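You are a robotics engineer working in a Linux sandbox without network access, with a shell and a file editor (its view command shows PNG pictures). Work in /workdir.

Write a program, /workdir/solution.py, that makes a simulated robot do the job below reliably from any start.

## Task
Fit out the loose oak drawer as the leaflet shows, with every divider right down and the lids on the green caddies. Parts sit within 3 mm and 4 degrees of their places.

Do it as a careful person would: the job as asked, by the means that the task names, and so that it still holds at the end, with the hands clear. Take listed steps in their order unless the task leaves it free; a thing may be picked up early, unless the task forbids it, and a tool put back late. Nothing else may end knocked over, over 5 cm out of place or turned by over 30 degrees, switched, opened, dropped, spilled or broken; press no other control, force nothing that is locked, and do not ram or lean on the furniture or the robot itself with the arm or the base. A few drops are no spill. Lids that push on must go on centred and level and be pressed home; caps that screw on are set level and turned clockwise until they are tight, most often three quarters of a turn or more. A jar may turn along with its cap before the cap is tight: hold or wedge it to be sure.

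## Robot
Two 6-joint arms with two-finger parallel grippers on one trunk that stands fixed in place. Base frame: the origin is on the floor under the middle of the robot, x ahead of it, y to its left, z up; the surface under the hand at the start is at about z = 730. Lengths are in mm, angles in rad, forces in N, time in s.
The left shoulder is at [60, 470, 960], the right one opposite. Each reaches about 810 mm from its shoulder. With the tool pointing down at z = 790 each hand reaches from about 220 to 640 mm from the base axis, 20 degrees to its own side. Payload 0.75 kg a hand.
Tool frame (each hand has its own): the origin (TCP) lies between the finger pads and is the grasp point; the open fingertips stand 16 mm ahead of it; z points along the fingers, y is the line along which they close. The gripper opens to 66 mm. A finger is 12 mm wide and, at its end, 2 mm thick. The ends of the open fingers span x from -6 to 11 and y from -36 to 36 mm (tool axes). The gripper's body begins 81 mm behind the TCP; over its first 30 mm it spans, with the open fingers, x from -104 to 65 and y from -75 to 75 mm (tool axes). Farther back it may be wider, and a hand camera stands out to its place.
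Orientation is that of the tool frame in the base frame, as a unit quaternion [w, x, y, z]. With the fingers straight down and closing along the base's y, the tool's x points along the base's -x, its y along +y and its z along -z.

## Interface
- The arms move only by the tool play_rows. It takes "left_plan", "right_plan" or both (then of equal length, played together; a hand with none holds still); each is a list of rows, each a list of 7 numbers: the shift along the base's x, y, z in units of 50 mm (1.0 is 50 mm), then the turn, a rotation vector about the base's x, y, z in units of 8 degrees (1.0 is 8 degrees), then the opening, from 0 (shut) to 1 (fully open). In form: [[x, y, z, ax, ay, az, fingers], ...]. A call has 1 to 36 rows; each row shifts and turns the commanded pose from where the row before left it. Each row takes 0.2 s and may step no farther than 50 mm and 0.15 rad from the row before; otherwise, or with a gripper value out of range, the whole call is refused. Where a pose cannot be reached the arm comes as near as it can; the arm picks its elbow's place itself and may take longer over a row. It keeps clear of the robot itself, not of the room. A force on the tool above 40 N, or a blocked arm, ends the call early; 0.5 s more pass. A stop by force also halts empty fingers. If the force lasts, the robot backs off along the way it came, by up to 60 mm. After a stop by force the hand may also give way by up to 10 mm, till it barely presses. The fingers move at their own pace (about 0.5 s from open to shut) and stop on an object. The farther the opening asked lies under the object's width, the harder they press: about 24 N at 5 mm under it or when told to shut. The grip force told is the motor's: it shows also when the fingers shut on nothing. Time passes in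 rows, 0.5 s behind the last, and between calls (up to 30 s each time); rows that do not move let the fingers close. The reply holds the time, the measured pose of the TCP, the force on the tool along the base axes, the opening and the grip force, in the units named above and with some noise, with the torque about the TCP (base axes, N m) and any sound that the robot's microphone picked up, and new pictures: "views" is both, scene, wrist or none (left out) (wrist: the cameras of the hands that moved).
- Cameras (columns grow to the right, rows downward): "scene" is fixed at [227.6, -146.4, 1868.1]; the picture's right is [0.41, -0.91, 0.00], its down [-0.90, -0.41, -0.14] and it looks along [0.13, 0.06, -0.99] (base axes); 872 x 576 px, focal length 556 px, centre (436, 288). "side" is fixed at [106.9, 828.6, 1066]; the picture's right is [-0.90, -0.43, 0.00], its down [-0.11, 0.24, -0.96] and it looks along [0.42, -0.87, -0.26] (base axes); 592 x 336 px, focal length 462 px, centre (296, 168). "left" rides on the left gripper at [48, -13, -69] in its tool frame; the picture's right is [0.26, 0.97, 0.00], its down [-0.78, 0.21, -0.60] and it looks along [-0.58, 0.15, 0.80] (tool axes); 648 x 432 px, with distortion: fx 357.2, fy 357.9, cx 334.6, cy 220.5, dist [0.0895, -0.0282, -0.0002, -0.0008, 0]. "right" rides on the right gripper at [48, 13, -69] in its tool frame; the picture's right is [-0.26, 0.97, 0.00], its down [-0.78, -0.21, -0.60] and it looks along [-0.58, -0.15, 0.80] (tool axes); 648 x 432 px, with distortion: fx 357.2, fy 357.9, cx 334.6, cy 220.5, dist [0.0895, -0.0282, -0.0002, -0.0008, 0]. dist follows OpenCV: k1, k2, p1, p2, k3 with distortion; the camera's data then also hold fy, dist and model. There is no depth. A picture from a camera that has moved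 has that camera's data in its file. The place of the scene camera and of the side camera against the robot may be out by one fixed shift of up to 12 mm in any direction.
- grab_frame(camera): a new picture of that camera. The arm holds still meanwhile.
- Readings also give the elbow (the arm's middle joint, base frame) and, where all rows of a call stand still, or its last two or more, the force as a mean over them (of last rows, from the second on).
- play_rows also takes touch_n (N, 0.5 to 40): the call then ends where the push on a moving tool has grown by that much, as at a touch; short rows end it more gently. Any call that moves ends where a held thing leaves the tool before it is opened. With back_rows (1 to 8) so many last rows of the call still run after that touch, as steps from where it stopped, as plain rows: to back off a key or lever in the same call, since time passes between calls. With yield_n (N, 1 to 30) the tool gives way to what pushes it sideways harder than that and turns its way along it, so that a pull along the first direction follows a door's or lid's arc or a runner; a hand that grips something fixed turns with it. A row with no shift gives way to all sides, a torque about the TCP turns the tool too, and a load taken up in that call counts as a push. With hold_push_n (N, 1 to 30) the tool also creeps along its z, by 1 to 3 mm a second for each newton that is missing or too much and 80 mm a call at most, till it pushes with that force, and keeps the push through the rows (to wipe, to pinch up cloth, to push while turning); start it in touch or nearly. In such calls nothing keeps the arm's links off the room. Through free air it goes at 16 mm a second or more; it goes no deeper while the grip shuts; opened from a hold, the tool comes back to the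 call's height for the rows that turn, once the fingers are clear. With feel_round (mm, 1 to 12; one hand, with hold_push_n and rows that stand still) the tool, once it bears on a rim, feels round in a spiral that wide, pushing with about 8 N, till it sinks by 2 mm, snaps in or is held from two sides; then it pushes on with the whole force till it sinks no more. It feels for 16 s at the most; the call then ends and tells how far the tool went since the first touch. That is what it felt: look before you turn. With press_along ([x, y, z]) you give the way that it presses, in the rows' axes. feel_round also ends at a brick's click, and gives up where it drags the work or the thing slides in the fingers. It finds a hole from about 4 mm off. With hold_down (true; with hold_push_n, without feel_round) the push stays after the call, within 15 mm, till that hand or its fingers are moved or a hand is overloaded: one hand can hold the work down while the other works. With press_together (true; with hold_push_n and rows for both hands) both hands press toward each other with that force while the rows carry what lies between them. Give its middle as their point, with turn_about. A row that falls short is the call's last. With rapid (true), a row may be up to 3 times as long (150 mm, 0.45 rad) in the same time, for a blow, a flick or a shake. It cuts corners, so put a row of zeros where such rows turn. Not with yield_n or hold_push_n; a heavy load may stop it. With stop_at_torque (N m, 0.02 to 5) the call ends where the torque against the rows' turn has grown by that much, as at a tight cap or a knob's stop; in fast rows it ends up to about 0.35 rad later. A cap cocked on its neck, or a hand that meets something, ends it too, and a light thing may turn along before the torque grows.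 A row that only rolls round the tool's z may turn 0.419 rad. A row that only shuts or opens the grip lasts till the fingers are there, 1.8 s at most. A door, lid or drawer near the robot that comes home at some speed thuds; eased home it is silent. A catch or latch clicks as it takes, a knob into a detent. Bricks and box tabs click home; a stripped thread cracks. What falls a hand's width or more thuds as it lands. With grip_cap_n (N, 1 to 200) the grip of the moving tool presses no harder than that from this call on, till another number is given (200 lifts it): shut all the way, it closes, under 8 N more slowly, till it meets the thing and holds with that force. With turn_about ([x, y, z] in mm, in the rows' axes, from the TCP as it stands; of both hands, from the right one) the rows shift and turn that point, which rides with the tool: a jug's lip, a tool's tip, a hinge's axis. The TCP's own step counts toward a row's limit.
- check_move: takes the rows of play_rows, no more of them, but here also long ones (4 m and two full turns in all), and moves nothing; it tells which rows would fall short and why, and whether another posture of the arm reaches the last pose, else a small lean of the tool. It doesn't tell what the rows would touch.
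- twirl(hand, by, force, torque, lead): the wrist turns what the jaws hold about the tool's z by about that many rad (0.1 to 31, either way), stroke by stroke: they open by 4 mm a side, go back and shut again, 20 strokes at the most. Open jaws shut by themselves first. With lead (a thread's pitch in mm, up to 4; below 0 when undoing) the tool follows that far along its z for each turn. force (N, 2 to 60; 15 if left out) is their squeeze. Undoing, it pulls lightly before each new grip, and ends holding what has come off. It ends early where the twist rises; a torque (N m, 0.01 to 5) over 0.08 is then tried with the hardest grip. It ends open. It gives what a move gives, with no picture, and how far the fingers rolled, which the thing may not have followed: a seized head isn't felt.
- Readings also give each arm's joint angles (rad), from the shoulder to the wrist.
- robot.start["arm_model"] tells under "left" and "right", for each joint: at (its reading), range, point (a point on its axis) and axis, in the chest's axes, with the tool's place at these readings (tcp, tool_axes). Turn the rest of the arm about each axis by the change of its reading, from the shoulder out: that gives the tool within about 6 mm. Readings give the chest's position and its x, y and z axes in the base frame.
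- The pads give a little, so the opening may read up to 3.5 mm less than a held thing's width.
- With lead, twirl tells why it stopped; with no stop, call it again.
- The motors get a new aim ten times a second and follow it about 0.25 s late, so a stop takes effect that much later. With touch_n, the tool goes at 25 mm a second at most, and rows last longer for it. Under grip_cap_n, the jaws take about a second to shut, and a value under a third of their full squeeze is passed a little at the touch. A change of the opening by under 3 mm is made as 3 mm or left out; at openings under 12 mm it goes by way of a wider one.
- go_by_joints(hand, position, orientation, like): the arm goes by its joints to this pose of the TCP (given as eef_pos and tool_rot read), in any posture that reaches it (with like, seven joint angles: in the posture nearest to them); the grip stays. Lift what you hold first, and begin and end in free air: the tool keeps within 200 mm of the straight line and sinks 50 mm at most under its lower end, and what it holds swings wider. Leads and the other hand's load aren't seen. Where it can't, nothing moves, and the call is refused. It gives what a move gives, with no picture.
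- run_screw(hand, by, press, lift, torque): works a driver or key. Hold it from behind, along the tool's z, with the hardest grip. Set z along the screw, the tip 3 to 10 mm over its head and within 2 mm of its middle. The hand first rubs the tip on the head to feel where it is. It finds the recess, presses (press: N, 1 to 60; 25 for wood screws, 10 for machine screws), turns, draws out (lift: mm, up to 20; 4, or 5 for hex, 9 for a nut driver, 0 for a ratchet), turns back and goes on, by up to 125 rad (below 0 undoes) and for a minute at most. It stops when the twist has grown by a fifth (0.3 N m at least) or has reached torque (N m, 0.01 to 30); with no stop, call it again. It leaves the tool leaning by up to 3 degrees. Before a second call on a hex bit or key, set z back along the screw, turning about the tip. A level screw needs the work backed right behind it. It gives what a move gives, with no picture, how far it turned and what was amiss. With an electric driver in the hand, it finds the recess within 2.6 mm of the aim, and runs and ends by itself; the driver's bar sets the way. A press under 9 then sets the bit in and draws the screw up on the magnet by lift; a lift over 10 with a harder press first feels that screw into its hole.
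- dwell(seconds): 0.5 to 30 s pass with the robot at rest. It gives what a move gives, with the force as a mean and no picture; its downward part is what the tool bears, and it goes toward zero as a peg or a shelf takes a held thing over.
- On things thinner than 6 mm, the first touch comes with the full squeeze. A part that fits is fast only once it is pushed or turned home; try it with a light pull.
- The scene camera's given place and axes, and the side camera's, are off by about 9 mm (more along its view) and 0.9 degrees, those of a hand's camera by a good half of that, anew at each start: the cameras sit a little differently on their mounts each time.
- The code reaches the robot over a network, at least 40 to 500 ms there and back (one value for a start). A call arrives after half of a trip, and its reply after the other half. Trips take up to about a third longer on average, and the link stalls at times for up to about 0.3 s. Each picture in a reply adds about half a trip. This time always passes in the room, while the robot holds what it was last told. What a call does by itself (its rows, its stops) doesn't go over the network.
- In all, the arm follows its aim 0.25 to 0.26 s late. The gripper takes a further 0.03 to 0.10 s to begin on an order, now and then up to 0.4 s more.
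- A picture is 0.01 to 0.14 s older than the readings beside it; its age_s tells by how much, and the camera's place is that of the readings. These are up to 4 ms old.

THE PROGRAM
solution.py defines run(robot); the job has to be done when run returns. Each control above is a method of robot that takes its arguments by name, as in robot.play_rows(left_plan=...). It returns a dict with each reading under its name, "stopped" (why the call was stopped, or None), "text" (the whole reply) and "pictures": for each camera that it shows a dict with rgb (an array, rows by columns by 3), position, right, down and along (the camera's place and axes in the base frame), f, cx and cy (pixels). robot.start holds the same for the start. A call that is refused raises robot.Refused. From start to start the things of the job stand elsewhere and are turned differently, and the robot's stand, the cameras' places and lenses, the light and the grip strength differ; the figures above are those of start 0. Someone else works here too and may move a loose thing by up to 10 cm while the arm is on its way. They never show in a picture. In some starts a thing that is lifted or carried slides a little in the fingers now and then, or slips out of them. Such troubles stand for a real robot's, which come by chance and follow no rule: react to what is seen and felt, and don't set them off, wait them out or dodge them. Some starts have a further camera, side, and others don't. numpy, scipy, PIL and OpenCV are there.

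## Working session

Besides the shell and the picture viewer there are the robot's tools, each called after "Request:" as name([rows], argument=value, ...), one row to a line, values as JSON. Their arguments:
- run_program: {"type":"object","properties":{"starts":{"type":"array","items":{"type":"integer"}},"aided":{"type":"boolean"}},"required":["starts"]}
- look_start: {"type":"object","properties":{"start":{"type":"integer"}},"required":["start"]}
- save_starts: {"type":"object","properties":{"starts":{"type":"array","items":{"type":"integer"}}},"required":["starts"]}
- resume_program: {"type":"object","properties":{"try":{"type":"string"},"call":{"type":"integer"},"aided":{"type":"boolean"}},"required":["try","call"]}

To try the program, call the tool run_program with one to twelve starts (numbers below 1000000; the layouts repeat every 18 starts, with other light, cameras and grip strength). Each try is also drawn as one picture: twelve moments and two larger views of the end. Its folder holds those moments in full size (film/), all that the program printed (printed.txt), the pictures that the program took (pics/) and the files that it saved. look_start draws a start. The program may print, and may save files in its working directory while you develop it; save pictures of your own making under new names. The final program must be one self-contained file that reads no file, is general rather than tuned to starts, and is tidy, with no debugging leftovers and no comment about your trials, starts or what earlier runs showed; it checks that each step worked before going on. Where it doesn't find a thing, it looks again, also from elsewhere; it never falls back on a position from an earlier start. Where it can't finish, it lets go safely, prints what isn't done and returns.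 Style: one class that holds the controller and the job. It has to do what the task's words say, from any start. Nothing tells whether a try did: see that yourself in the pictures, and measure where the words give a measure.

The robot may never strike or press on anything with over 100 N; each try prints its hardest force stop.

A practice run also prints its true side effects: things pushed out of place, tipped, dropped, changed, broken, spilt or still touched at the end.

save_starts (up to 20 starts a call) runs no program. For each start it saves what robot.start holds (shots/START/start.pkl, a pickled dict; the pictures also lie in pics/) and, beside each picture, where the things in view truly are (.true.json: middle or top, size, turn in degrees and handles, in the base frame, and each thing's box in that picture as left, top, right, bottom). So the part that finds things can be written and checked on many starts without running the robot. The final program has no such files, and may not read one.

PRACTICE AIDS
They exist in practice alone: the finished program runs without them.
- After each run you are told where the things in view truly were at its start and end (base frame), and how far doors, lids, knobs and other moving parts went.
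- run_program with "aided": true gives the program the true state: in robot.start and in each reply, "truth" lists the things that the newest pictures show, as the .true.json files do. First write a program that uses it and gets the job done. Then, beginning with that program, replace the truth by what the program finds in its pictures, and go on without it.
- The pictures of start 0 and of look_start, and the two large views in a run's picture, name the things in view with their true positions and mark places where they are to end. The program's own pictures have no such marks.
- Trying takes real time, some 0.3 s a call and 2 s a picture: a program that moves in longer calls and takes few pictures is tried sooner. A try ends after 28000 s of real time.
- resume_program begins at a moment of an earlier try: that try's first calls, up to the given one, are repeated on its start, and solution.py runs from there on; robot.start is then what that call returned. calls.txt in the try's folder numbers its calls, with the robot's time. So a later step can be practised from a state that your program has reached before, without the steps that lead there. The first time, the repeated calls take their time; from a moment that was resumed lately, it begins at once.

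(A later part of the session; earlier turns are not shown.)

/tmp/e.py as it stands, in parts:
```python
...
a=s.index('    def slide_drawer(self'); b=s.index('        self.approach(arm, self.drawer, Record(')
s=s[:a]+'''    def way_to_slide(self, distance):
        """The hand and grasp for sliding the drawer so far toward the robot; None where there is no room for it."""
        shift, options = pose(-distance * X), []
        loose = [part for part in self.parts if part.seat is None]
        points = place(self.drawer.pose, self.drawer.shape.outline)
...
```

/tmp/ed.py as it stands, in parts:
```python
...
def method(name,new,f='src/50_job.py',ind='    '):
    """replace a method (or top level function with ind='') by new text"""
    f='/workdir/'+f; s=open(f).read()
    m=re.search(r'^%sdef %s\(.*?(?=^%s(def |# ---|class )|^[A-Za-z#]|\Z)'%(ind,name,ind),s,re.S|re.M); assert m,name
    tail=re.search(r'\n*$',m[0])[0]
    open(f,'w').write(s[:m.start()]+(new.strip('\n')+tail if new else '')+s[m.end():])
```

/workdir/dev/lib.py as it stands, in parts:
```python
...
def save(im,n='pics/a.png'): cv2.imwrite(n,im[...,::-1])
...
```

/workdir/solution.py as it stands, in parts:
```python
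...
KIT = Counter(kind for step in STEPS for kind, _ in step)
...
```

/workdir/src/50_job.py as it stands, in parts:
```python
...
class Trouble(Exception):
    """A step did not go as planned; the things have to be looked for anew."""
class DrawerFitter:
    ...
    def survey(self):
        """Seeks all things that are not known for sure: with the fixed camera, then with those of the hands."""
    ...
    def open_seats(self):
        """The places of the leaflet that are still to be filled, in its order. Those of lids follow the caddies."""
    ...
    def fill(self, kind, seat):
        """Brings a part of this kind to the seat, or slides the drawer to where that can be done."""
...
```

Request:
run_program(starts=[76,22,40,4], aided=true)

```text
start 76: the program ran to its end; ended at 691 s after 201 calls; force stops 0; side effects: none; picture: runs/037_start76/film.png
truly, at the start (base frame, mm): lane divider middle [517.0, 325.0, 759.0], turned 0.0 degrees; one-slot divider middle [517.0, 215.0, 759.0], turned 0.0 degrees; lane divider middle [517.0, 270.0, 759.0], turned 0.0 degrees; long walnut divider middle [517.0, 380.0, 759.0], turned 0.0 degrees; short walnut divider middle [727.0, -218.0, 746.0], turned -87.0 degrees; short walnut divider middle [630.0, -325.0, 759.0], turned 0.0 degrees; painted caddy middle [573.0, -252.0, 768.0], turned 114.0 degrees; walnut caddy middle [397.0, -369.0, 768.0], turned 81.0 degrees; walnut caddy middle [491.0, -247.0, 768.0], turned -162.0 degrees; painted caddy middle [385.0, -452.0, 768.0], turned -3.0 degrees; caddy lid middle [504.0, -453.0, 754.0], turned 37.0 degrees; caddy lid middle [582.0, -383.0, 754.0], turned 91.0 degrees; loose oak drawer middle [520.0, -25.0, 789.0], turned 180.0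 degrees; drawer kit board middle [525.0, -40.0, 741.0], turned -90.0 degrees
truly, at the end (base frame, mm): lane divider middle [518.0, 325.0, 759.0], turned 0.0 degrees; one-slot divider middle [518.0, 215.0, 759.0], turned 0.0 degrees; lane divider middle [518.0, 270.0, 759.0], turned 0.0 degrees; long walnut divider middle [518.0, 380.0, 759.0], turned 0.0 degrees; short walnut divider middle [386.0, -11.0, 765.0], turned 1.0 degrees; short walnut divider middle [570.0, -11.0, 765.0], turned 179.0 degrees; painted caddy middle [573.0, -252.0, 768.0], turned 114.0 degrees; walnut caddy middle [397.0, -369.0, 768.0], turned 81.0 degrees; walnut caddy middle [491.0, -247.0, 768.0], turned -162.0 degrees; painted caddy middle [385.0, -452.0, 768.0], turned -3.0 degrees; caddy lid middle [504.0, -453.0, 754.0], turned 37.0 degrees; caddy lid middle [582.0, -383.0, 754.0], turned 91.0 degrees; loose oak drawer middle [478.0, -18.0, 789.0], turned -180.0 degrees; drawer kit board middle [525.0, -40.0, 741.0], turned -90.0 degrees
truly, parts that move: way bar (green end pushed in: it drives in; red: o slides from -5 (shut) to 5 (open) mm: 5 at the start, 5 to 5 on the way, 5 at the end; electric cross screwdriver shaft turns from 0 (shut) to 360 (open) degrees: 0 at the start, 0 to 0 on the way, 0 at the end
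Trouble: the right arm was stopped: stopped in row 7 (right hand): the held thing left the tool; the commanded pose is now the measured one.

start 22: the program ran to its end; ended at 481 s after 134 calls; force stops 0; side effects: none; picture: runs/037_start22/film.png
truly, at the start (base frame, mm): lane divider middle [517.0, 325.0, 759.0], turned 0.0 degrees; one-slot divider middle [517.0, 215.0, 759.0], turned 0.0 degrees; lane divider middle [517.0, 270.0, 759.0], turned 0.0 degrees; long walnut divider middle [517.0, 380.0, 759.0], turned 0.0 degrees; short walnut divider middle [727.0, -218.0, 746.0], turned -87.0 degrees; short walnut divider middle [630.0, -325.0, 759.0], turned 0.0 degrees; painted caddy middle [573.0, -252.0, 768.0], turned 114.0 degrees; walnut caddy middle [397.0, -369.0, 768.0], turned 81.0 degrees; walnut caddy middle [491.0, -247.0, 768.0], turned -162.0 degrees; painted caddy middle [385.0, -452.0, 768.0], turned -3.0 degrees; caddy lid middle [504.0, -453.0, 754.0], turned 37.0 degrees; caddy lid middle [582.0, -383.0, 754.0], turned 91.0 degrees; loose oak drawer middle [520.0, -25.0, 789.0], turned 180.0 degrees; drawer kit board middle [525.0, -40.0, 741.0], turned -90.0 degrees
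truly, at the end (base frame, mm): lane divider middle [517.0, 325.0, 759.0], turned 0.0 degrees; one-slot divider middle [517.0, 215.0, 759.0], turned 0.0 degrees; lane divider middle [517.0, 270.0, 759.0], turned 0.0 degrees; long walnut divider middle [517.0, 380.0, 759.0], turned 0.0 degrees; short walnut divider middle [308.0, -23.0, 765.0], turned -6.0 degrees; short walnut divider middle [492.0, -39.0, 765.0], turned 175.0 degrees; painted caddy middle [573.0, -252.0, 768.0], turned 114.0 degrees; walnut caddy middle [397.0, -369.0, 768.0], turned 81.0 degrees; walnut caddy middle [490.0, -251.0, 768.0], turned -164.0 degrees; painted caddy middle [385.0, -452.0, 768.0], turned -3.0 degrees; caddy lid middle [504.0, -453.0, 754.0], turned 37.0 degrees; caddy lid middle [582.0, -383.0, 754.0], turned 91.0 degrees; loose oak drawer middle [399.0, -37.0, 789.0], turned 175.0 degrees; drawer kit board middle [525.0, -40.0, 741.0], turned -90.0 degrees
truly, parts that move: way bar (green end pushed in: it drives in; red: o slides from -5 (shut) to 5 (open) mm: 5 at the start, 5 to 5 on the way, 5 at the end; electric cross screwdriver shaft turns from 0 (shut) to 360 (open) degrees: 0 at the start, 0 to 0 on the way, 0 at the end

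start 40: the program ran to its end; ended at 566 s after 178 calls; force stops 0; side effects: none; picture: runs/037_start40/film.png
truly, at the start (base frame, mm): lane divider middle [517.0, 325.0, 759.0], turned 0.0 degrees; one-slot divider middle [517.0, 215.0, 759.0], turned 0.0 degrees; lane divider middle [517.0, 270.0, 759.0], turned 0.0 degrees; long walnut divider middle [517.0, 380.0, 759.0], turned 0.0 degrees; short walnut divider middle [727.0, -218.0, 746.0], turned -87.0 degrees; short walnut divider middle [630.0, -325.0, 759.0], turned 0.0 degrees; painted caddy middle [573.0, -252.0, 768.0], turned 114.0 degrees; walnut caddy middle [397.0, -369.0, 768.0], turned 81.0 degrees; walnut caddy middle [491.0, -247.0, 768.0], turned -162.0 degrees; painted caddy middle [385.0, -452.0, 768.0], turned -3.0 degrees; caddy lid middle [504.0, -453.0, 754.0], turned 37.0 degrees; caddy lid middle [582.0, -383.0, 754.0], turned 91.0 degrees; loose oak drawer middle [520.0, -25.0, 789.0], turned 180.0 degrees; drawer kit board middle [525.0, -40.0, 741.0], turned -90.0 degrees
truly, at the end (base frame, mm): lane divider middle [518.0, 325.0, 759.0], turned 0.0 degrees; one-slot divider middle [518.0, 215.0, 759.0], turned 0.0 degrees; lane divider middle [518.0, 270.0, 759.0], turned 0.0 degrees; long walnut divider middle [518.0, 380.0, 759.0], turned 0.0 degrees; short walnut divider middle [385.0, -13.0, 765.0], turned 1.0 degrees; short walnut divider middle [571.0, -13.0, 765.0], turned -179.0 degrees; painted caddy middle [573.0, -252.0, 768.0], turned 114.0 degrees; walnut caddy middle [397.0, -369.0, 768.0], turned 81.0 degrees; walnut caddy middle [491.0, -247.0, 768.0], turned -162.0 degrees; painted caddy middle [385.0, -452.0, 768.0],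 turned -3.0 degrees; caddy lid middle [504.0, -453.0, 754.0], turned 37.0 degrees; caddy lid middle [493.0, -367.0, 754.0], turned 96.0 degrees; loose oak drawer middle [478.0, -19.0, 789.0], turned -180.0 degrees; drawer kit board middle [525.0, -40.0, 741.0], turned -90.0 degrees; door kit board middle [678.0, -40.0, 530.0], turned -90.0 degrees
truly, parts that move: way bar (green end pushed in: it drives in; red: o slides from -5 (shut) to 5 (open) mm: 5 at the start, 5 to 5 on the way, 5 at the end; electric cross screwdriver shaft turns from 0 (shut) to 360 (open) degrees: 0 at the start, 0 to 0 on the way, 0 at the end

start 4: the program ran to its end; ended at 786 s after 238 calls; force stops 0; side effects: none; picture: runs/037_start4/film.png
truly, at the start (base frame, mm): lane divider middle [517.0, 325.0, 759.0], turned 0.0 degrees; one-slot divider middle [517.0, 215.0, 759.0], turned 0.0 degrees; lane divider middle [517.0, 270.0, 759.0], turned 0.0 degrees; long walnut divider middle [517.0, 380.0, 759.0], turned 0.0 degrees; short walnut divider middle [727.0, -218.0, 746.0], turned -87.0 degrees; short walnut divider middle [630.0, -325.0, 759.0], turned 0.0 degrees; painted caddy middle [573.0, -252.0, 768.0], turned 114.0 degrees; walnut caddy middle [397.0, -369.0, 768.0], turned 81.0 degrees; walnut caddy middle [491.0, -247.0, 768.0], turned -162.0 degrees; painted caddy middle [385.0, -452.0, 768.0], turned -3.0 degrees; caddy lid middle [504.0, -453.0, 754.0], turned 37.0 degrees; caddy lid middle [582.0, -383.0, 754.0], turned 91.0 degrees; loose oak drawer middle [520.0, -25.0, 789.0], turned 180.0 degrees; drawer kit board middle [525.0, -40.0, 741.0], turned -90.0 degrees
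truly, at the end (base frame, mm): lane divider middle [518.0, 325.0, 759.0], turned 0.0 degrees; one-slot divider middle [518.0, 215.0, 759.0], turned 0.0 degrees; lane divider middle [518.0, 270.0, 759.0], turned 0.0 degrees; long walnut divider middle [518.0, 380.0, 759.0], turned 0.0 degrees; short walnut divider middle [384.0, -11.0, 765.0], turned 1.0 degrees; short walnut divider middle [571.0, -10.0, 765.0], turned 180.0 degrees; painted caddy middle [573.0, -252.0, 768.0], turned 114.0 degrees; walnut caddy middle [397.0, -369.0, 768.0], turned 81.0 degrees; walnut caddy middle [492.0, -325.0, 768.0], turned -162.0 degrees; painted caddy middle [385.0, -452.0, 768.0], turned -3.0 degrees; caddy lid middle [504.0, -453.0, 754.0], turned 37.0 degrees; caddy lid middle [582.0, -383.0, 754.0], turned 91.0 degrees; loose oak drawer middle [477.0, -18.0, 789.0], turned -180.0 degrees; drawer kit board middle [525.0, -40.0, 741.0], turned -90.0 degrees; door kit board middle [678.0, -40.0, 530.0], turned -90.0 degrees
truly, parts that move: way bar (green end pushed in: it drives in; red: o slides from -5 (shut) to 5 (open) mm: 5 at the start, 5 to 5 on the way, 5 at the end; electric cross screwdriver shaft turns from 0 (shut) to 360 (open) degrees: 0 at the start, 0 to 0 on the way, 0 at the end
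Trouble: the short divider does not sit in its place.
```

```bash
cd /workdir; for s in 76 22 40 4; do echo "== $s"; grep -v "look#\|RECOGNISE\|sink\|sunk\|    est\|BEARINGS" runs/037_start$s/out.txt | awk '/DONE/{c++} c>=1' | cut -c1-190 | grep -v "  moved\| moved .* sd" | head -40; done
```

```text
== 76
[120 t457] DONE short divider est [ 0.2  0.3 -0.4 -0.1 -0.  -0.6] TRUE [-0.7 -0.7  0. ] yaw -1.0 tilt 0.0
[120 t457] PLAN short divider [-92.5  30. ] cost inf cpu 7.1
[120 t457] PLAN short divider [-92.5  30. ] cost 32.0 slide -89 (('right', 621), ('left', 0), ('right', 110)) [ 720.1 -222.8  745.4] lean 47 cpu 10.9
[120 t457] FORCED (42, 45) d 8 open 36 back 5 skew [  1.8  -9.3  -6.9  52.3 -14.6  18.5]
[120 t457] PLAN short divider [-92.5  30. ] cost 32.0 slide -89 (('right', 621), ('left', 0), ('right', 110)) [ 720.1 -222.8  745.4] lean 47 cpu 11.1
[139 t524] SLID -89 drawn 42 yaw 0.1
[139 t524] PLAN short divider [-92.5  30. ] cost inf cpu 7.1
[139 t524] PLAN short divider [-92.5  30. ] cost 29.6 slide 0 (('right', 621), ('left', 0), ('right', 110)) [ 720.1 -222.8  745.4] lean 47 cpu 11.1
[139 t524] FORCED (42, 45) d 8 open 36 back 5 skew [  1.8  -9.3  -6.9  52.3 -14.6  18.5]
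[139 t524] PLAN short divider [-92.5  30. ] cost 29.6 slide 0 (('right', 621), ('left', 0), ('right', 110)) [ 720.1 -222.8  745.4] lean 47 cpu 11.3
[149 t568]   pinch miss [ 0.6  0.7  0.3 -0.2  0.3  0.8] 9.2
[161 t599]   pinch miss [-1.4  0.3  1.7  0.  -0.  -0.3] 7.5
[176 t630]   pinch miss [-0.  -0.8  0.3  0.2 -0.1 -0.3] 7.5
[179 t634] PUT short divider right
[201 t690] DONE short divider est [ 0.2  0.9  0.1 -0.1 -0.   0.9] TRUE [0.5 0.5 0. ] yaw 1.0 tilt 0.0
[201 t690] end, real 1463 s, cpu 330 s, MB 798
== 22
[99 t384] DONE short divider est [ 0.7 -0.6 -0.1  0.5 -0.1 -0.1] TRUE [ 0.3 -0.4  0. ] yaw 0.0 tilt 0.0
[99 t384] PLAN short divider [-92.5  30. ] cost inf cpu 1.9
[99 t384] PLAN short divider [-92.5  30. ] cost 32.6 slide 0 (('right', 621),) [ 733.1 -219.   745.6] lean 47 cpu 2.8
[99 t384] FORCED (42, 45) d 8 open 36 back 5 skew [  1.8  -9.3  -6.9  52.3 -14.6  18.5]
[99 t384] PLAN short divider [-92.5  30. ] cost 32.6 slide 0 (('right', 621),) [ 733.1 -219.   745.6] lean 47 cpu 2.8
[110 t412]   pinch miss [ 0.2  1.8 -0.5 -0.4 -0.5  1.4] 8.6
[111 t414] PUT short divider right
[134 t481] DONE short divider est [-0.2 -0.4  0.9 -0.4 -0.2 -1. ] TRUE [ 0.6 -0.5  0. ] yaw -1.0 tilt 0.0
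[134 t481] end, real 1089 s, cpu 221 s, MB 862
== 40
[95 t341] DONE short divider est [ 0.3 -0.9 -0.3  0.1 -0.1  0.5] TRUE [ 0.4 -1.3  0. ] yaw 0.0 tilt 0.0
[95 t341] PLAN short divider [-92.5  30. ] cost 32.2 slide -77 (('right', 621), ('left', 0), ('right', 110)) [ 732.4 -204.5  745.7] lean 47 cpu 7.8
[95 t341] FORCED (42,) d 8 open 36 back 5 skew [  1.8  -9.3  -6.9  52.3 -14.6  18.5]
[95 t341] PLAN short divider [-92.5  30. ] cost 32.2 slide -77 (('right', 621), ('left', 0), ('right', 110)) [ 732.4 -204.5  745.7] lean 47 cpu 7.9
[115 t399] SLID -77 drawn 41 yaw 0.1
[115 t399] PLAN short divider [-92.5  30. ] cost 29.8 slide 0 (('right', 621), ('left', 0), ('right', 110)) [ 732.4 -204.5  745.7] lean 47 cpu 8.0
[115 t399] FORCED (42,) d 8 open 36 back 5 skew [  1.8  -9.3  -6.9  52.3 -14.6  18.5]
[115 t399] PLAN short divider [-92.5  30. ] cost 29.8 slide 0 (('right', 621), ('left', 0), ('right', 110)) [ 732.4 -204.5  745.7] lean 47 cpu 8.0
[125 t431]   pinch miss [ 1.  -1.1  1.1 -0.   0.1  1.3] 9.4
[138 t465]   pinch miss [-1.5  0.4  1.2 -0.  -0.2 -0.5] 7.3
[155 t502]   pinch miss [ 1.5 -0.6  0.9  0.1 -0.3  0.2] 7.0
[158 t506] PUT short divider right
[178 t565] DONE short divider est [-1.   0.2 -0.   0.1 -0.   0.2] TRUE [-0.5 -0.5  0. ] yaw 1.0 tilt 0.0
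[178 t565] end, real 1245 s, cpu 222 s, MB 836
== 4
[157 t574] DONE short divider est [ 0.5  0.3  0.   0.1 -0.1 -0.4] TRUE [0.2 1.4 0. ] yaw 0.0 tilt 0.0
[157 t574] PLAN short divider [-92.5  30. ] cost 32.2 slide -77 (('right', 621), ('left', 0), ('right', 110)) [ 716.1 -206.1  745.4] lean 47 cpu 7.8
[157 t574] FORCED (42,) d 8 open 36 back 6 skew [  1.8  -9.3  -6.9  52.3 -14.6  18.5]
[157 t574] PLAN short divider [-92.5  30. ] cost 32.2 slide -77 (('right', 621), ('left', 0), ('right', 110)) [ 716.1 -206.1  745.4] lean 47 cpu 7.7
[173 t625] SLID -77 drawn 41 yaw 0.0
[173 t625] PLAN short divider [-92.5  30. ] cost 29.8 slide 0 (('right', 621), ('left', 0), ('right', 110)) [ 716.1 -206.1  745.4] lean 47 cpu 7.9
[173 t625] FORCED (42,) d 8 open 36 back 6 skew [  1.8  -9.3  -6.9  52.3 -14.6  18.5]
[173 t625] PLAN short divider [-92.5  30. ] cost 29.8 slide 0 (('right', 621), ('left', 0), ('right', 110)) [ 716.1 -206.1  745.4] lean 47 cpu 8.0
[183 t656]   pinch miss [ 1.1 -1.5  1.4  0.2  0.1  1.9] 9.4
[196 t689]   pinch miss [ 1.6  0.1 -1.3 -0.5 -0.3 -0.2] 7.1
[213 t722]   pinch miss [-0.5 -0.  -0.2 -0.1 -0.   0.1] 7.1
[216 t726] PUT short divider right
[238 t786] DONE short divider est [-0.8  0.8  0.1  0.2 -0.1  0.5] TRUE [-0.5  0.5  0. ] yaw 1.0 tilt 0.0
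[238 t786] end, real 1658 s, cpu 321 s, MB 848
```

```bash
cd /workdir && export OMP_NUM_THREADS=1; (timeout 500 python3 dev/dry.py 1 4 9 > /tmp/a.txt 2>&1 &) ; timeout 500 python3 dev/dry.py 10 13 15; sleep 20; cat /tmp/a.txt; awk 'length>120{print FILENAME": "FNR}' src/*.py
```

```text
10 on lr 5.8*14 | la lr 5.1 | lo lr 3.5 | <120> | sh rlr 7.3 | <-120> | sh r 4.2*26 92s
13 on lr 3.1 | la lr 3.3 | lo lr 5.3 | <70> | sh rl 9.5 24s
15 on lr 3.1 | la lr 3.3 | lo lr 3.1 | sh r 5.0*32 23s
1 <120> | lo l 4.1 | sh rl 6.3 | <-30> | sh r 6.9*36 72s
4 on lr 3.5 | la lr 5.1 | lo lr 3.5 | <120> | sh rlr 7.3 | <-120> | sh rlr 13.6*32 67s
```

```bash
cd /workdir && grep -n "TROUBLE\|PLAN short\|RECOGNISE" runs/028_start49/out.txt | cut -c1-260 | tail -22; ls runs | grep -E "start(13|31|49|67|85)$"
```

```text
1:[3 t9] RECOGNISE 1 cpu 20  {}
15:[31 t117] RECOGNISE 14 cpu 97 lid 569,-471,746 t0 0.94/169 | lid 446,-506,746 t2 0.74/154 | walnu 313,-345,766 t1 0.87/106 | walnu? 404,-302,767 t1 0.49/301 | green 341,-499,768 t0 0.90/130 | green? 471,-418,775 t158 0.34/211 | long  552,379,739 t94 0.87/32
21:[41 t184] RECOGNISE 19 cpu 62 walnu? 404,-303,767 t1 0.52/445 | green 470,-414,767 t0 0.74/438 | short? 694,-308,747 t26 0.41/146 m13.0 | lane  479,212,762 t0 0.67/669 m12.5 | one-s? 478,154,758 t13 0.48/659 m6.4 {}
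25:[47 t232] RECOGNISE 22 cpu 49 walnu? 404,-303,767 t0 0.58/531 | short? 696,-309,743 t39 0.50/117 m19.7 | one-s 480,158,761 t0 0.69/744 m10.1 {}
28:[51 t271] RECOGNISE 24 cpu 40 walnu? 404,-303,767 t0 0.63/629 | short? 695,-309,744 t35 0.55/217 m25.8 {}
242:[246 t755] PLAN short divider [92.5 30. ] cost 2.5 slide 0 (('right', 134),) [ 534.3 -380.7  754.3] lean 24 cpu 1.5
282:[277 t835] PLAN short divider [-92.5  30. ] cost 12.9 slide 81 (('right', 796), ('left', 0), ('right', 126)) [ 695.3 -308.6  743.8] lean 31 cpu 3.0
287:[292 t869] PLAN short divider [-92.5  30. ] cost inf cpu 3.0
288:[292 t869] TROUBLE no short divider can be reached @ fill_all fill fill
289:[294 t878] RECOGNISE 1 cpu 5 walnu? 404,-302,768 t0 1.00/30 | short? 695,-308,745 t36 0.64/17 m1.3 {}
292:[298 t894] RECOGNISE 3 cpu 9 walnu 404,-302,768 t1 0.76/131 | short? 695,-309,746 t36 0.71/54 m7.8 {}
294:[300 t908] RECOGNISE 4 cpu 8 short? 696,-309,744 t45 0.64/88 m12.6 {}
296:[302 t920] RECOGNISE 5 cpu 8 short 695,-309,741 t56 0.75/111 m17.4 {}
297:[302 t920] PLAN short divider [-92.5  30. ] cost 9.9 slide 0 (('right', 783), ('left', 470)) [ 694.9 -308.6  741.4] lean 40 cpu 2.5
022_start31
028_start49
032_start67
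```

```bash
cd /workdir && python3 - <<'EOF'
import glob,re
for f in sorted(glob.glob('runs/0[23]*_start*/out.txt')):
    if int(f[5:8])<28: continue
    L=open(f).read().split('\n'); last=None; out=[]
    for i,l in enumerate(L):
        if 'RECOGNISE' in l: last=l
        if ' PLAN ' in l and last:
            u=re.findall(r'(\S+ ?\S*)\? (\S+) t(\d+) (\S+)',last)
            if u or '{}' not in last: out.append(l.split(']')[0]+'] '+' ; '.join(' '.join(x) for x in u)[-150:]+(last[last.rindex('{'):] if '{}' not in last else ''))
            last=None
        if 'TROUBLE' in l: out.append('   '+l[:110])
    print(f[5:-8],'\n   '.join(['']+out))
EOF
```

```text
028_start34 
   [35 t199] 18 lid 753,-390,749 39 0.11/30
      [197 t577] TROUBLE the left arm was stopped: stopped in row 7 (left hand): the held thing left the tool; the c
   [213 t644] 8 lid 754,-370,750 42 0.58/104
      [511 t1268] TROUBLE no lid can be reached @ fill_all fill fill
   [523 t1330] 7 lid 753,-397,749 33 0.14/34
      [523 t1330] TROUBLE no lid can be reached @ fill_all fill fill
   [533 t1385] 7 lid 753,-389,750 42 0.41/83
      [533 t1385] TROUBLE no lid can be reached @ fill_all fill fill
   [544 t1447] 7 lid 753,-398,749 38 0.00/47
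      [544 t1447] TROUBLE no lid can be reached @ fill_all fill fill
   [554 t1506] 7 lid 756,-346,748 28 0.03/61
      [554 t1506] TROUBLE no lid can be reached @ fill_all fill fill
028_start44 
      [30 t112] TROUBLE the drawer is not where it was @ survey take_bearings look look
      [117 t492] TROUBLE the one-slot divider has turned too far in the left hand @ fill_all fill fill put_in put_in
028_start49 
   [51 t271] 40 walnu 404,-303,767 0 0.63/629 ; | short 695,-309,744 35 0.55/217
      [292 t869] TROUBLE no short divider can be reached @ fill_all fill fill
028_start53 
029_start38 
029_start40 
      [91 t335] TROUBLE the left arm was stopped: stopped in row 7 (left hand): the held thing left the tool; the co
      [108 t387] TROUBLE the left arm was stopped: stopped in row 7 (left hand): the held thing left the tool; the c
      [529 t1412] TROUBLE the right hand has missed the walnut caddy @ fill_all fill fill take note_hold note_hold
029_start45 
029_start52 
030_start36 
      [461 t1181] TROUBLE the right hand has missed the walnut caddy @ fill_all fill fill take note_hold note_hold
030_start37 
030_start39 
      [256 t767] TROUBLE the short divider has turned too far in the right hand @ fill_all fill fill put_in put_in l
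030_start41 
033_start61 
      [142 t437] TROUBLE the left arm was stopped: stopped in row 7 (left hand): the held thing left the tool; the c
      [238 t702] TROUBLE the left arm was stopped: stopped in row 7 (left hand): the held thing left the tool; the c
033_start62 
033_start66 
033_start68 
   [39 t216] 16 short 583,-275,759 1 0.92/273
034_start70 
034_start73 
      [190 t519] TROUBLE the long divider has turned too far in the left hand @ fill_all fill fill put_in put_in low
034_start80 
      [485 t1236] TROUBLE the right hand has missed the lid @ fill_all fill fill take note_hold note_hold
034_start81 
035_start71 
      [88 t326] TROUBLE the lane divider has turned too far in the left hand @ fill_all fill fill put_in put_in lowe
      [278 t818] TROUBLE the right arm was stopped: stopped in row 7 (right hand): the held thing left the tool; the
035_start72 
035_start74 
035_start75 
037_start22 
037_start4 
      [114 t440] TROUBLE the short divider does not sit in its place @ <lambda> fill fill put_in put_in verify
037_start40 
037_start76 
      [59 t270] TROUBLE the right arm was stopped: stopped in row 7 (right hand): the held thing left the tool; the 
   [72 t331] 9 short 607,-330,759 7 0.91/233
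```

```bash
cd /workdir && cat > /tmp/e3.py <<'EOF'
exec(open('/workdir/dev/ed.py').read())
method('fill_all','''
    def fill_all(self):
        """Fills the seats in the leaflet's order; parts that are in doubt get another look when their turn comes."""
        for _ in range(3 * sum(KIT.values())):
            due = [kind for kind, _ in self.open_seats()[:1]]
            if any(part.kind in due and not part.sure for part in self.parts):
                self.survey()
            if not self.open_seats():
                return
            self.fill(*self.open_seats()[0])
        raise Trouble("the job makes no headway")
''')
EOF
python3 /tmp/e3.py && tail -62 src/50_job.py && awk 'length>120{print FILENAME": "FNR}' src/*.py; cat /tmp/a.txt; cat src/*.py > solution.py; python3 -m pyflakes solution.py 2>&1 | head; python3 -c "import solution"; cp solution.py final_c.py; cp -r src src_038
```

```text
            for part in self.parts:
                part.sure &= part.kind != kind or self.is_fitted(part)
            raise Trouble(f"no {kind} can be reached")
        if plan.slide:
            return self.slide_drawer(plan.slide)
        holds = [(self.arms[hand], self.grasps[kind][index]) for hand, index in plan.route]
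        try:
            self.take(holds[0][0], plan.part, holds[0][1], plan.way)
            for (giver, _), (taker, grasp) in zip(holds, holds[1:]):
                self.hand_over(giver, taker, grasp)
            self.put_in(holds[-1][0], plan.seat)
        except Trouble:
            for _, grasp in holds:
                grasp.cost += 0.6    # so that the next try is a different one
            raise

    def slide_back(self):
        """Slides the drawer to where it stood at first."""
        if self.drawer and abs(self.drawn()) > 25 and self.way_to_slide(-self.drawn()):
            self.slide_drawer(-self.drawn())

    def check_all(self):
        """Checks the parts that lie on top of the others."""
        uppermost = [part for part in self.parts if part.kind in ("short divider", "walnut caddy", "lid")]
        views = self.look_at_drawer(self.arms["right"], [(part, spread(0.6, 0.5)) for part in uppermost])
        for part in [part for part in uppermost if not self.confirm(part, views)]:
            self.verify(part)

    def attempt(self, *actions):
        """Does these things in turn; tells whether all went well."""
        try:
            for action in actions:
                action()
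            return True
        except (Trouble, self.robot.Refused) as trouble:
            print(f"Trouble: {trouble}.")
            return False

    def fill_all(self):
        """Fills the seats in the leaflet's order; parts that are in doubt get another look when their turn comes."""
        for _ in range(3 * sum(KIT.values())):
            due = [kind for kind, _ in self.open_seats()[:1]]
            if any(part.kind in due and not part.sure for part in self.parts):
                self.survey()
            if not self.open_seats():
                return
            self.fill(*self.open_seats()[0])
        raise Trouble("the job makes no headway")

    def do_job(self):
        """Works through the leaflet; after any trouble it frees the hands, looks anew and goes on."""
        stages = self.empty_hands, self.survey, self.fill_all, self.slide_back, self.check_all
        done = any(self.attempt(*stages) for _ in range(ATTEMPTS))
        if not done:
            self.attempt(self.empty_hands, self.survey, self.slide_back)
        self.attempt(self.empty_hands, *[partial(self.park, arm) for arm in self.arms.values()])
        left = [kind for kind, _ in self.open_seats()]
        print("The drawer is fitted out." if done else f"Not done: {', '.join(left) or 'the last check'}.")


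def run(robot):
    DrawerFitter(robot).do_job()
1 <120> | lo l 4.1 | sh rl 6.3 | <-30> | sh r 6.9*36 72s
4 on lr 3.5 | la lr 5.1 | lo lr 3.5 | <120> | sh rlr 7.3 | <-120> | sh rlr 13.6*32 67s
9 on lr 4.4 | <130> | la lr 4.2 | la l 3.0 | lo lr 4.4 | sh rlr 10.0 | <-85> | sh r 5.1*26 45s
python3.13: No module named pyflakes
```

Request:
run_program(starts=[94,85,82,91])

```text
start 94: the program ran to its end; ended at 1681 s after 595 calls; force stops 0; side effects: none; picture: runs/038_start94/film.png
truly, at the start (base frame, mm): lane divider middle [517.0, 325.0, 759.0], turned 0.0 degrees; one-slot divider middle [517.0, 215.0, 759.0], turned 0.0 degrees; lane divider middle [517.0, 270.0, 759.0], turned 0.0 degrees; long walnut divider middle [517.0, 380.0, 759.0], turned 0.0 degrees; short walnut divider middle [727.0, -218.0, 746.0], turned -87.0 degrees; short walnut divider middle [630.0, -325.0, 759.0], turned 0.0 degrees; painted caddy middle [573.0, -252.0, 768.0], turned 114.0 degrees; walnut caddy middle [397.0, -369.0, 768.0], turned 81.0 degrees; walnut caddy middle [491.0, -247.0, 768.0], turned -162.0 degrees; painted caddy middle [385.0, -452.0, 768.0], turned -3.0 degrees; caddy lid middle [504.0, -453.0, 754.0], turned 37.0 degrees; caddy lid middle [582.0, -383.0, 754.0], turned 91.0 degrees; loose oak drawer middle [520.0, -24.0, 789.0], turned -180.0 degrees; drawer kit board middle [525.0, -40.0, 741.0], turned -90.0 degrees
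truly, at the end (base frame, mm): lane divider middle [461.0, -38.0, 765.0], turned -89.0 degrees; one-slot divider middle [526.0, -38.0, 765.0], turned -89.0 degrees; lane divider middle [591.0, -37.0, 765.0], turned -89.0 degrees; long walnut divider middle [527.0, -111.0, 765.0], turned 1.0 degrees; short walnut divider middle [433.0, -9.0, 765.0], turned 1.0 degrees; short walnut divider middle [618.0, -7.0, 765.0], turned -179.0 degrees; painted caddy middle [430.0, -145.0, 778.0], turned 91.0 degrees; walnut caddy middle [496.0, -146.0, 778.0], turned 1.0 degrees; walnut caddy middle [560.0, -142.0, 778.0], turned -179.0 degrees; painted caddy middle [625.0, -143.0, 778.0], turned 92.0 degrees; caddy lid middle [625.0, -143.0, 815.0], turned -89.0 degrees; caddy lid middle [430.0, -146.0, 815.0], turned 1.0 degrees
truly, parts that move: way bar (green end pushed in: it drives in; red: o slides from -5 (shut) to 5 (open) mm: 5 at the start, 5 to 5 on the way, 5 at the end; electric cross screwdriver shaft turns from 0 (shut) to 360 (open) degrees: 0 at the start, 0 to 0 on the way, 0 at the end
Trouble: the right hand has missed the walnut caddy.
The drawer is fitted out.

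start 85: the program ran to its end; ended at 1524 s after 571 calls; force stops 0; side effects: none; picture: runs/038_start85/film.png
truly, at the start (base frame, mm): lane divider middle [467.0, 275.0, 759.0], turned 0.0 degrees; one-slot divider middle [467.0, 165.0, 759.0], turned 0.0 degrees; lane divider middle [467.0, 220.0, 759.0], turned 0.0 degrees; long walnut divider middle [543.0, 389.0, 734.0], turned 1.0 degrees; short walnut divider middle [680.0, -303.0, 741.0], turned 90.0 degrees; short walnut divider middle [519.0, -374.0, 755.0], turned -83.0 degrees; painted caddy middle [326.0, -491.0, 768.0], turned -94.0 degrees; walnut caddy middle [298.0, -337.0, 768.0], turned 168.0 degrees; walnut caddy middle [389.0, -295.0, 768.0], turned 8.0 degrees; painted caddy middle [455.0, -407.0, 768.0], turned -93.0 degrees; caddy lid middle [430.0, -498.0, 754.0], turned -90.0 degrees; caddy lid middle [553.0, -464.0, 754.0], turned 91.0 degrees; loose oak drawer middle [470.0, -74.0, 789.0], turned -180.0 degrees; drawer kit board middle [475.0, -90.0, 741.0], turned -90.0 degrees; electric cross screwdriver middle [729.0, -317.0, 889.0], turned -90.0 degrees; way bar (green end pushed in: it drives in; red: o middle [724.0, -317.0, 838.0], slid to 5.0 (shut -5.0, open 5.0)
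truly, at the end (base frame, mm): lane divider middle [416.0, -96.0, 765.0], turned -89.0 degrees; one-slot divider middle [481.0, -95.0, 765.0], turned -89.0 degrees; lane divider middle [546.0, -93.0, 765.0], turned -89.0 degrees; long walnut divider middle [483.0, -168.0, 765.0], turned -179.0 degrees; short walnut divider middle [388.0, -67.0, 765.0], turned 1.0 degrees; short walnut divider middle [572.0, -62.0, 765.0], turned -178.0 degrees; painted caddy middle [581.0, -198.0, 778.0], turned 92.0 degrees; walnut caddy middle [450.0, -203.0, 778.0], turned -178.0 degrees; walnut caddy middle [515.0, -202.0, 778.0], turned -179.0 degrees; painted caddy middle [386.0, -204.0, 778.0], turned -89.0 degrees; caddy lid middle [386.0, -205.0, 815.0], turned -89.0 degrees; caddy lid middle [581.0, -199.0, 815.0], turned -88.0 degrees
truly, parts that move: way bar (green end pushed in: it drives in; red: o slides from -5 (shut) to 5 (open) mm: 5 at the start, 5 to 5 on the way, 5 at the end; electric cross screwdriver shaft turns from 0 (shut) to 360 (open) degrees: 0 at the start, 0 to 0 on the way, -0 at the end
Trouble: the left arm was stopped: stopped in row 7 (left hand): the held thing left the tool; the commanded pose is now the measured one.
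Trouble: the right arm was stopped: stopped in row 3 (left hand): the held thing left the tool; the commanded pose is now the measured one.
The drawer is fitted out.

start 82: the program ran to its end; ended at 1825 s after 660 calls; force stops 0; side effects: none; picture: runs/038_start82/film.png
truly, at the start (base frame, mm): lane divider middle [517.0, 325.0, 759.0], turned 0.0 degrees; one-slot divider middle [564.0, 183.0, 755.0], turned -179.0 degrees; lane divider middle [517.0, 270.0, 759.0], turned 0.0 degrees; long walnut divider middle [517.0, 380.0, 759.0], turned 0.0 degrees; short walnut divider middle [696.0, -247.0, 755.0], turned -58.0 degrees; short walnut divider middle [630.0, -325.0, 759.0], turned 0.0 degrees; painted caddy middle [401.0, -407.0, 768.0], turned -69.0 degrees; walnut caddy middle [488.0, -345.0, 768.0], turned 39.0 degrees; walnut caddy middle [459.0, -250.0, 768.0], turned -23.0 degrees; painted caddy middle [682.0, -378.0, 768.0], turned -177.0 degrees; caddy lid middle [480.0, -448.0, 754.0], turned -90.0 degrees; caddy lid middle [577.0, -388.0, 754.0], turned 104.0 degrees; loose oak drawer middle [520.0, -24.0, 789.0], turned -180.0 degrees; drawer kit board middle [525.0, -40.0, 741.0], turned -90.0 degrees
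truly, at the end (base frame, mm): lane divider middle [458.0, -40.0, 765.0], turned -92.0 degrees; one-slot divider middle [524.0, -43.0, 765.0], turned -93.0 degrees; lane divider middle [588.0, -46.0, 765.0], turned -92.0 degrees; long walnut divider middle [520.0, -116.0, 765.0], turned -2.0 degrees; short walnut divider middle [432.0, -9.0, 765.0], turned -2.0 degrees; short walnut divider middle [617.0, -17.0, 765.0], turned 177.0 degrees; painted caddy middle [615.0, -154.0, 778.0], turned 89.0 degrees; walnut caddy middle [550.0, -151.0, 778.0], turned -2.0 degrees; walnut caddy middle [488.0, -148.0, 778.0], turned 88.0 degrees; painted caddy middle [421.0, -144.0, 778.0], turned -92.0 degrees; caddy lid middle [421.0, -144.0, 815.0], turned 178.0 degrees; caddy lid middle [615.0, -155.0, 815.0], turned 179.0 degrees
truly, parts that move: way bar (green end pushed in: it drives in; red: o slides from -5 (shut) to 5 (open) mm: 5 at the start, 5 to 5 on the way, 5 at the end; electric cross screwdriver shaft turns from 0 (shut) to 360 (open) degrees: 0 at the start, 0 to 0 on the way, 0 at the end
Trouble: the lane divider has turned too far in the right hand.
Trouble: the walnut caddy is not where it was.
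The drawer is fitted out.

start 91: the program ran to its end; ended at 1911 s after 631 calls; force stops 0; side effects: none; picture: runs/038_start91/film.png
truly, at the start (base frame, mm): lane divider middle [517.0, 375.0, 759.0], turned 0.0 degrees; one-slot divider middle [517.0, 265.0, 759.0], turned 0.0 degrees; lane divider middle [517.0, 320.0, 759.0], turned 0.0 degrees; long walnut divider middle [517.0, 430.0, 759.0], turned 0.0 degrees; short walnut divider middle [697.0, -201.0, 755.0], turned 130.0 degrees; short walnut divider middle [573.0, -289.0, 755.0], turned 50.0 degrees; painted caddy middle [399.0, -407.0, 768.0], turned -150.0 degrees; walnut caddy middle [394.0, -240.0, 768.0], turned 65.0 degrees; walnut caddy middle [532.0, -206.0, 768.0], turned -160.0 degrees; painted caddy middle [472.0, -288.0, 768.0], turned -93.0 degrees; caddy lid middle [498.0, -439.0, 754.0], turned 52.0 degrees; caddy lid middle [595.0, -375.0, 754.0], turned -82.0 degrees; loose oak drawer middle [520.0, 26.0, 789.0], turned -180.0 degrees; drawer kit board middle [525.0, 10.0, 741.0], turned -90.0 degrees
truly, at the end (base frame, mm): lane divider middle [468.0, 1.0, 765.0], turned -83.0 degrees; one-slot divider middle [532.0, 9.0, 765.0], turned -83.0 degrees; lane divider middle [597.0, 17.0, 765.0], turned -83.0 degrees; long walnut divider middle [541.0, -64.0, 765.0], turned 7.0 degrees; short walnut divider middle [437.0, 28.0, 765.0], turned 7.0 degrees; short walnut divider middle [621.0, 49.0, 765.0], turned -173.0 degrees; painted caddy middle [641.0, -86.0, 778.0], turned 7.0 degrees; walnut caddy middle [511.0, -99.0, 778.0], turned -83.0 degrees; walnut caddy middle [576.0, -94.0, 778.0], turned -174.0 degrees; painted caddy middle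 [448.0, -108.0, 778.0], turned -83.0 degrees; caddy lid middle [641.0, -86.0, 815.0], turned -83.0 degrees; caddy lid middle [448.0, -109.0, 815.0], turned 97.0 degrees
truly, parts that move: way bar (green end pushed in: it drives in; red: o slides from -5 (shut) to 5 (open) mm: 5 at the start, 5 to 5 on the way, 5 at the end; electric cross screwdriver shaft turns from 0 (shut) to 360 (open) degrees: 0 at the start, 0 to 0 on the way, 0 at the end
Trouble: the right fingers have met something.
Trouble: the short divider is not where it was.
The drawer is fitted out.
```

```bash
cd /workdir; ls runs/038_start91/film; python3 -c "
from PIL import Image
import glob
W=Image.new('RGB',(1200,800))
for k,s in enumerate((94,85,82,91)):
    f=sorted(glob.glob('runs/038_start%d/pics/*_right.png'%s))[-1]
    W.paste(Image.open(f).convert('RGB').resize((600,400)),((k%2)*600,(k//2)*400))
W.save('pics/a.png')"
```

```text
00_0s.png
01_57s.png
02_105s.png
03_199s.png
04_286s.png
05_472s.png
06_680s.png
07_975s.png
08_1148s.png
09_1346s.png
10_1656s.png
11_1911s.png
```

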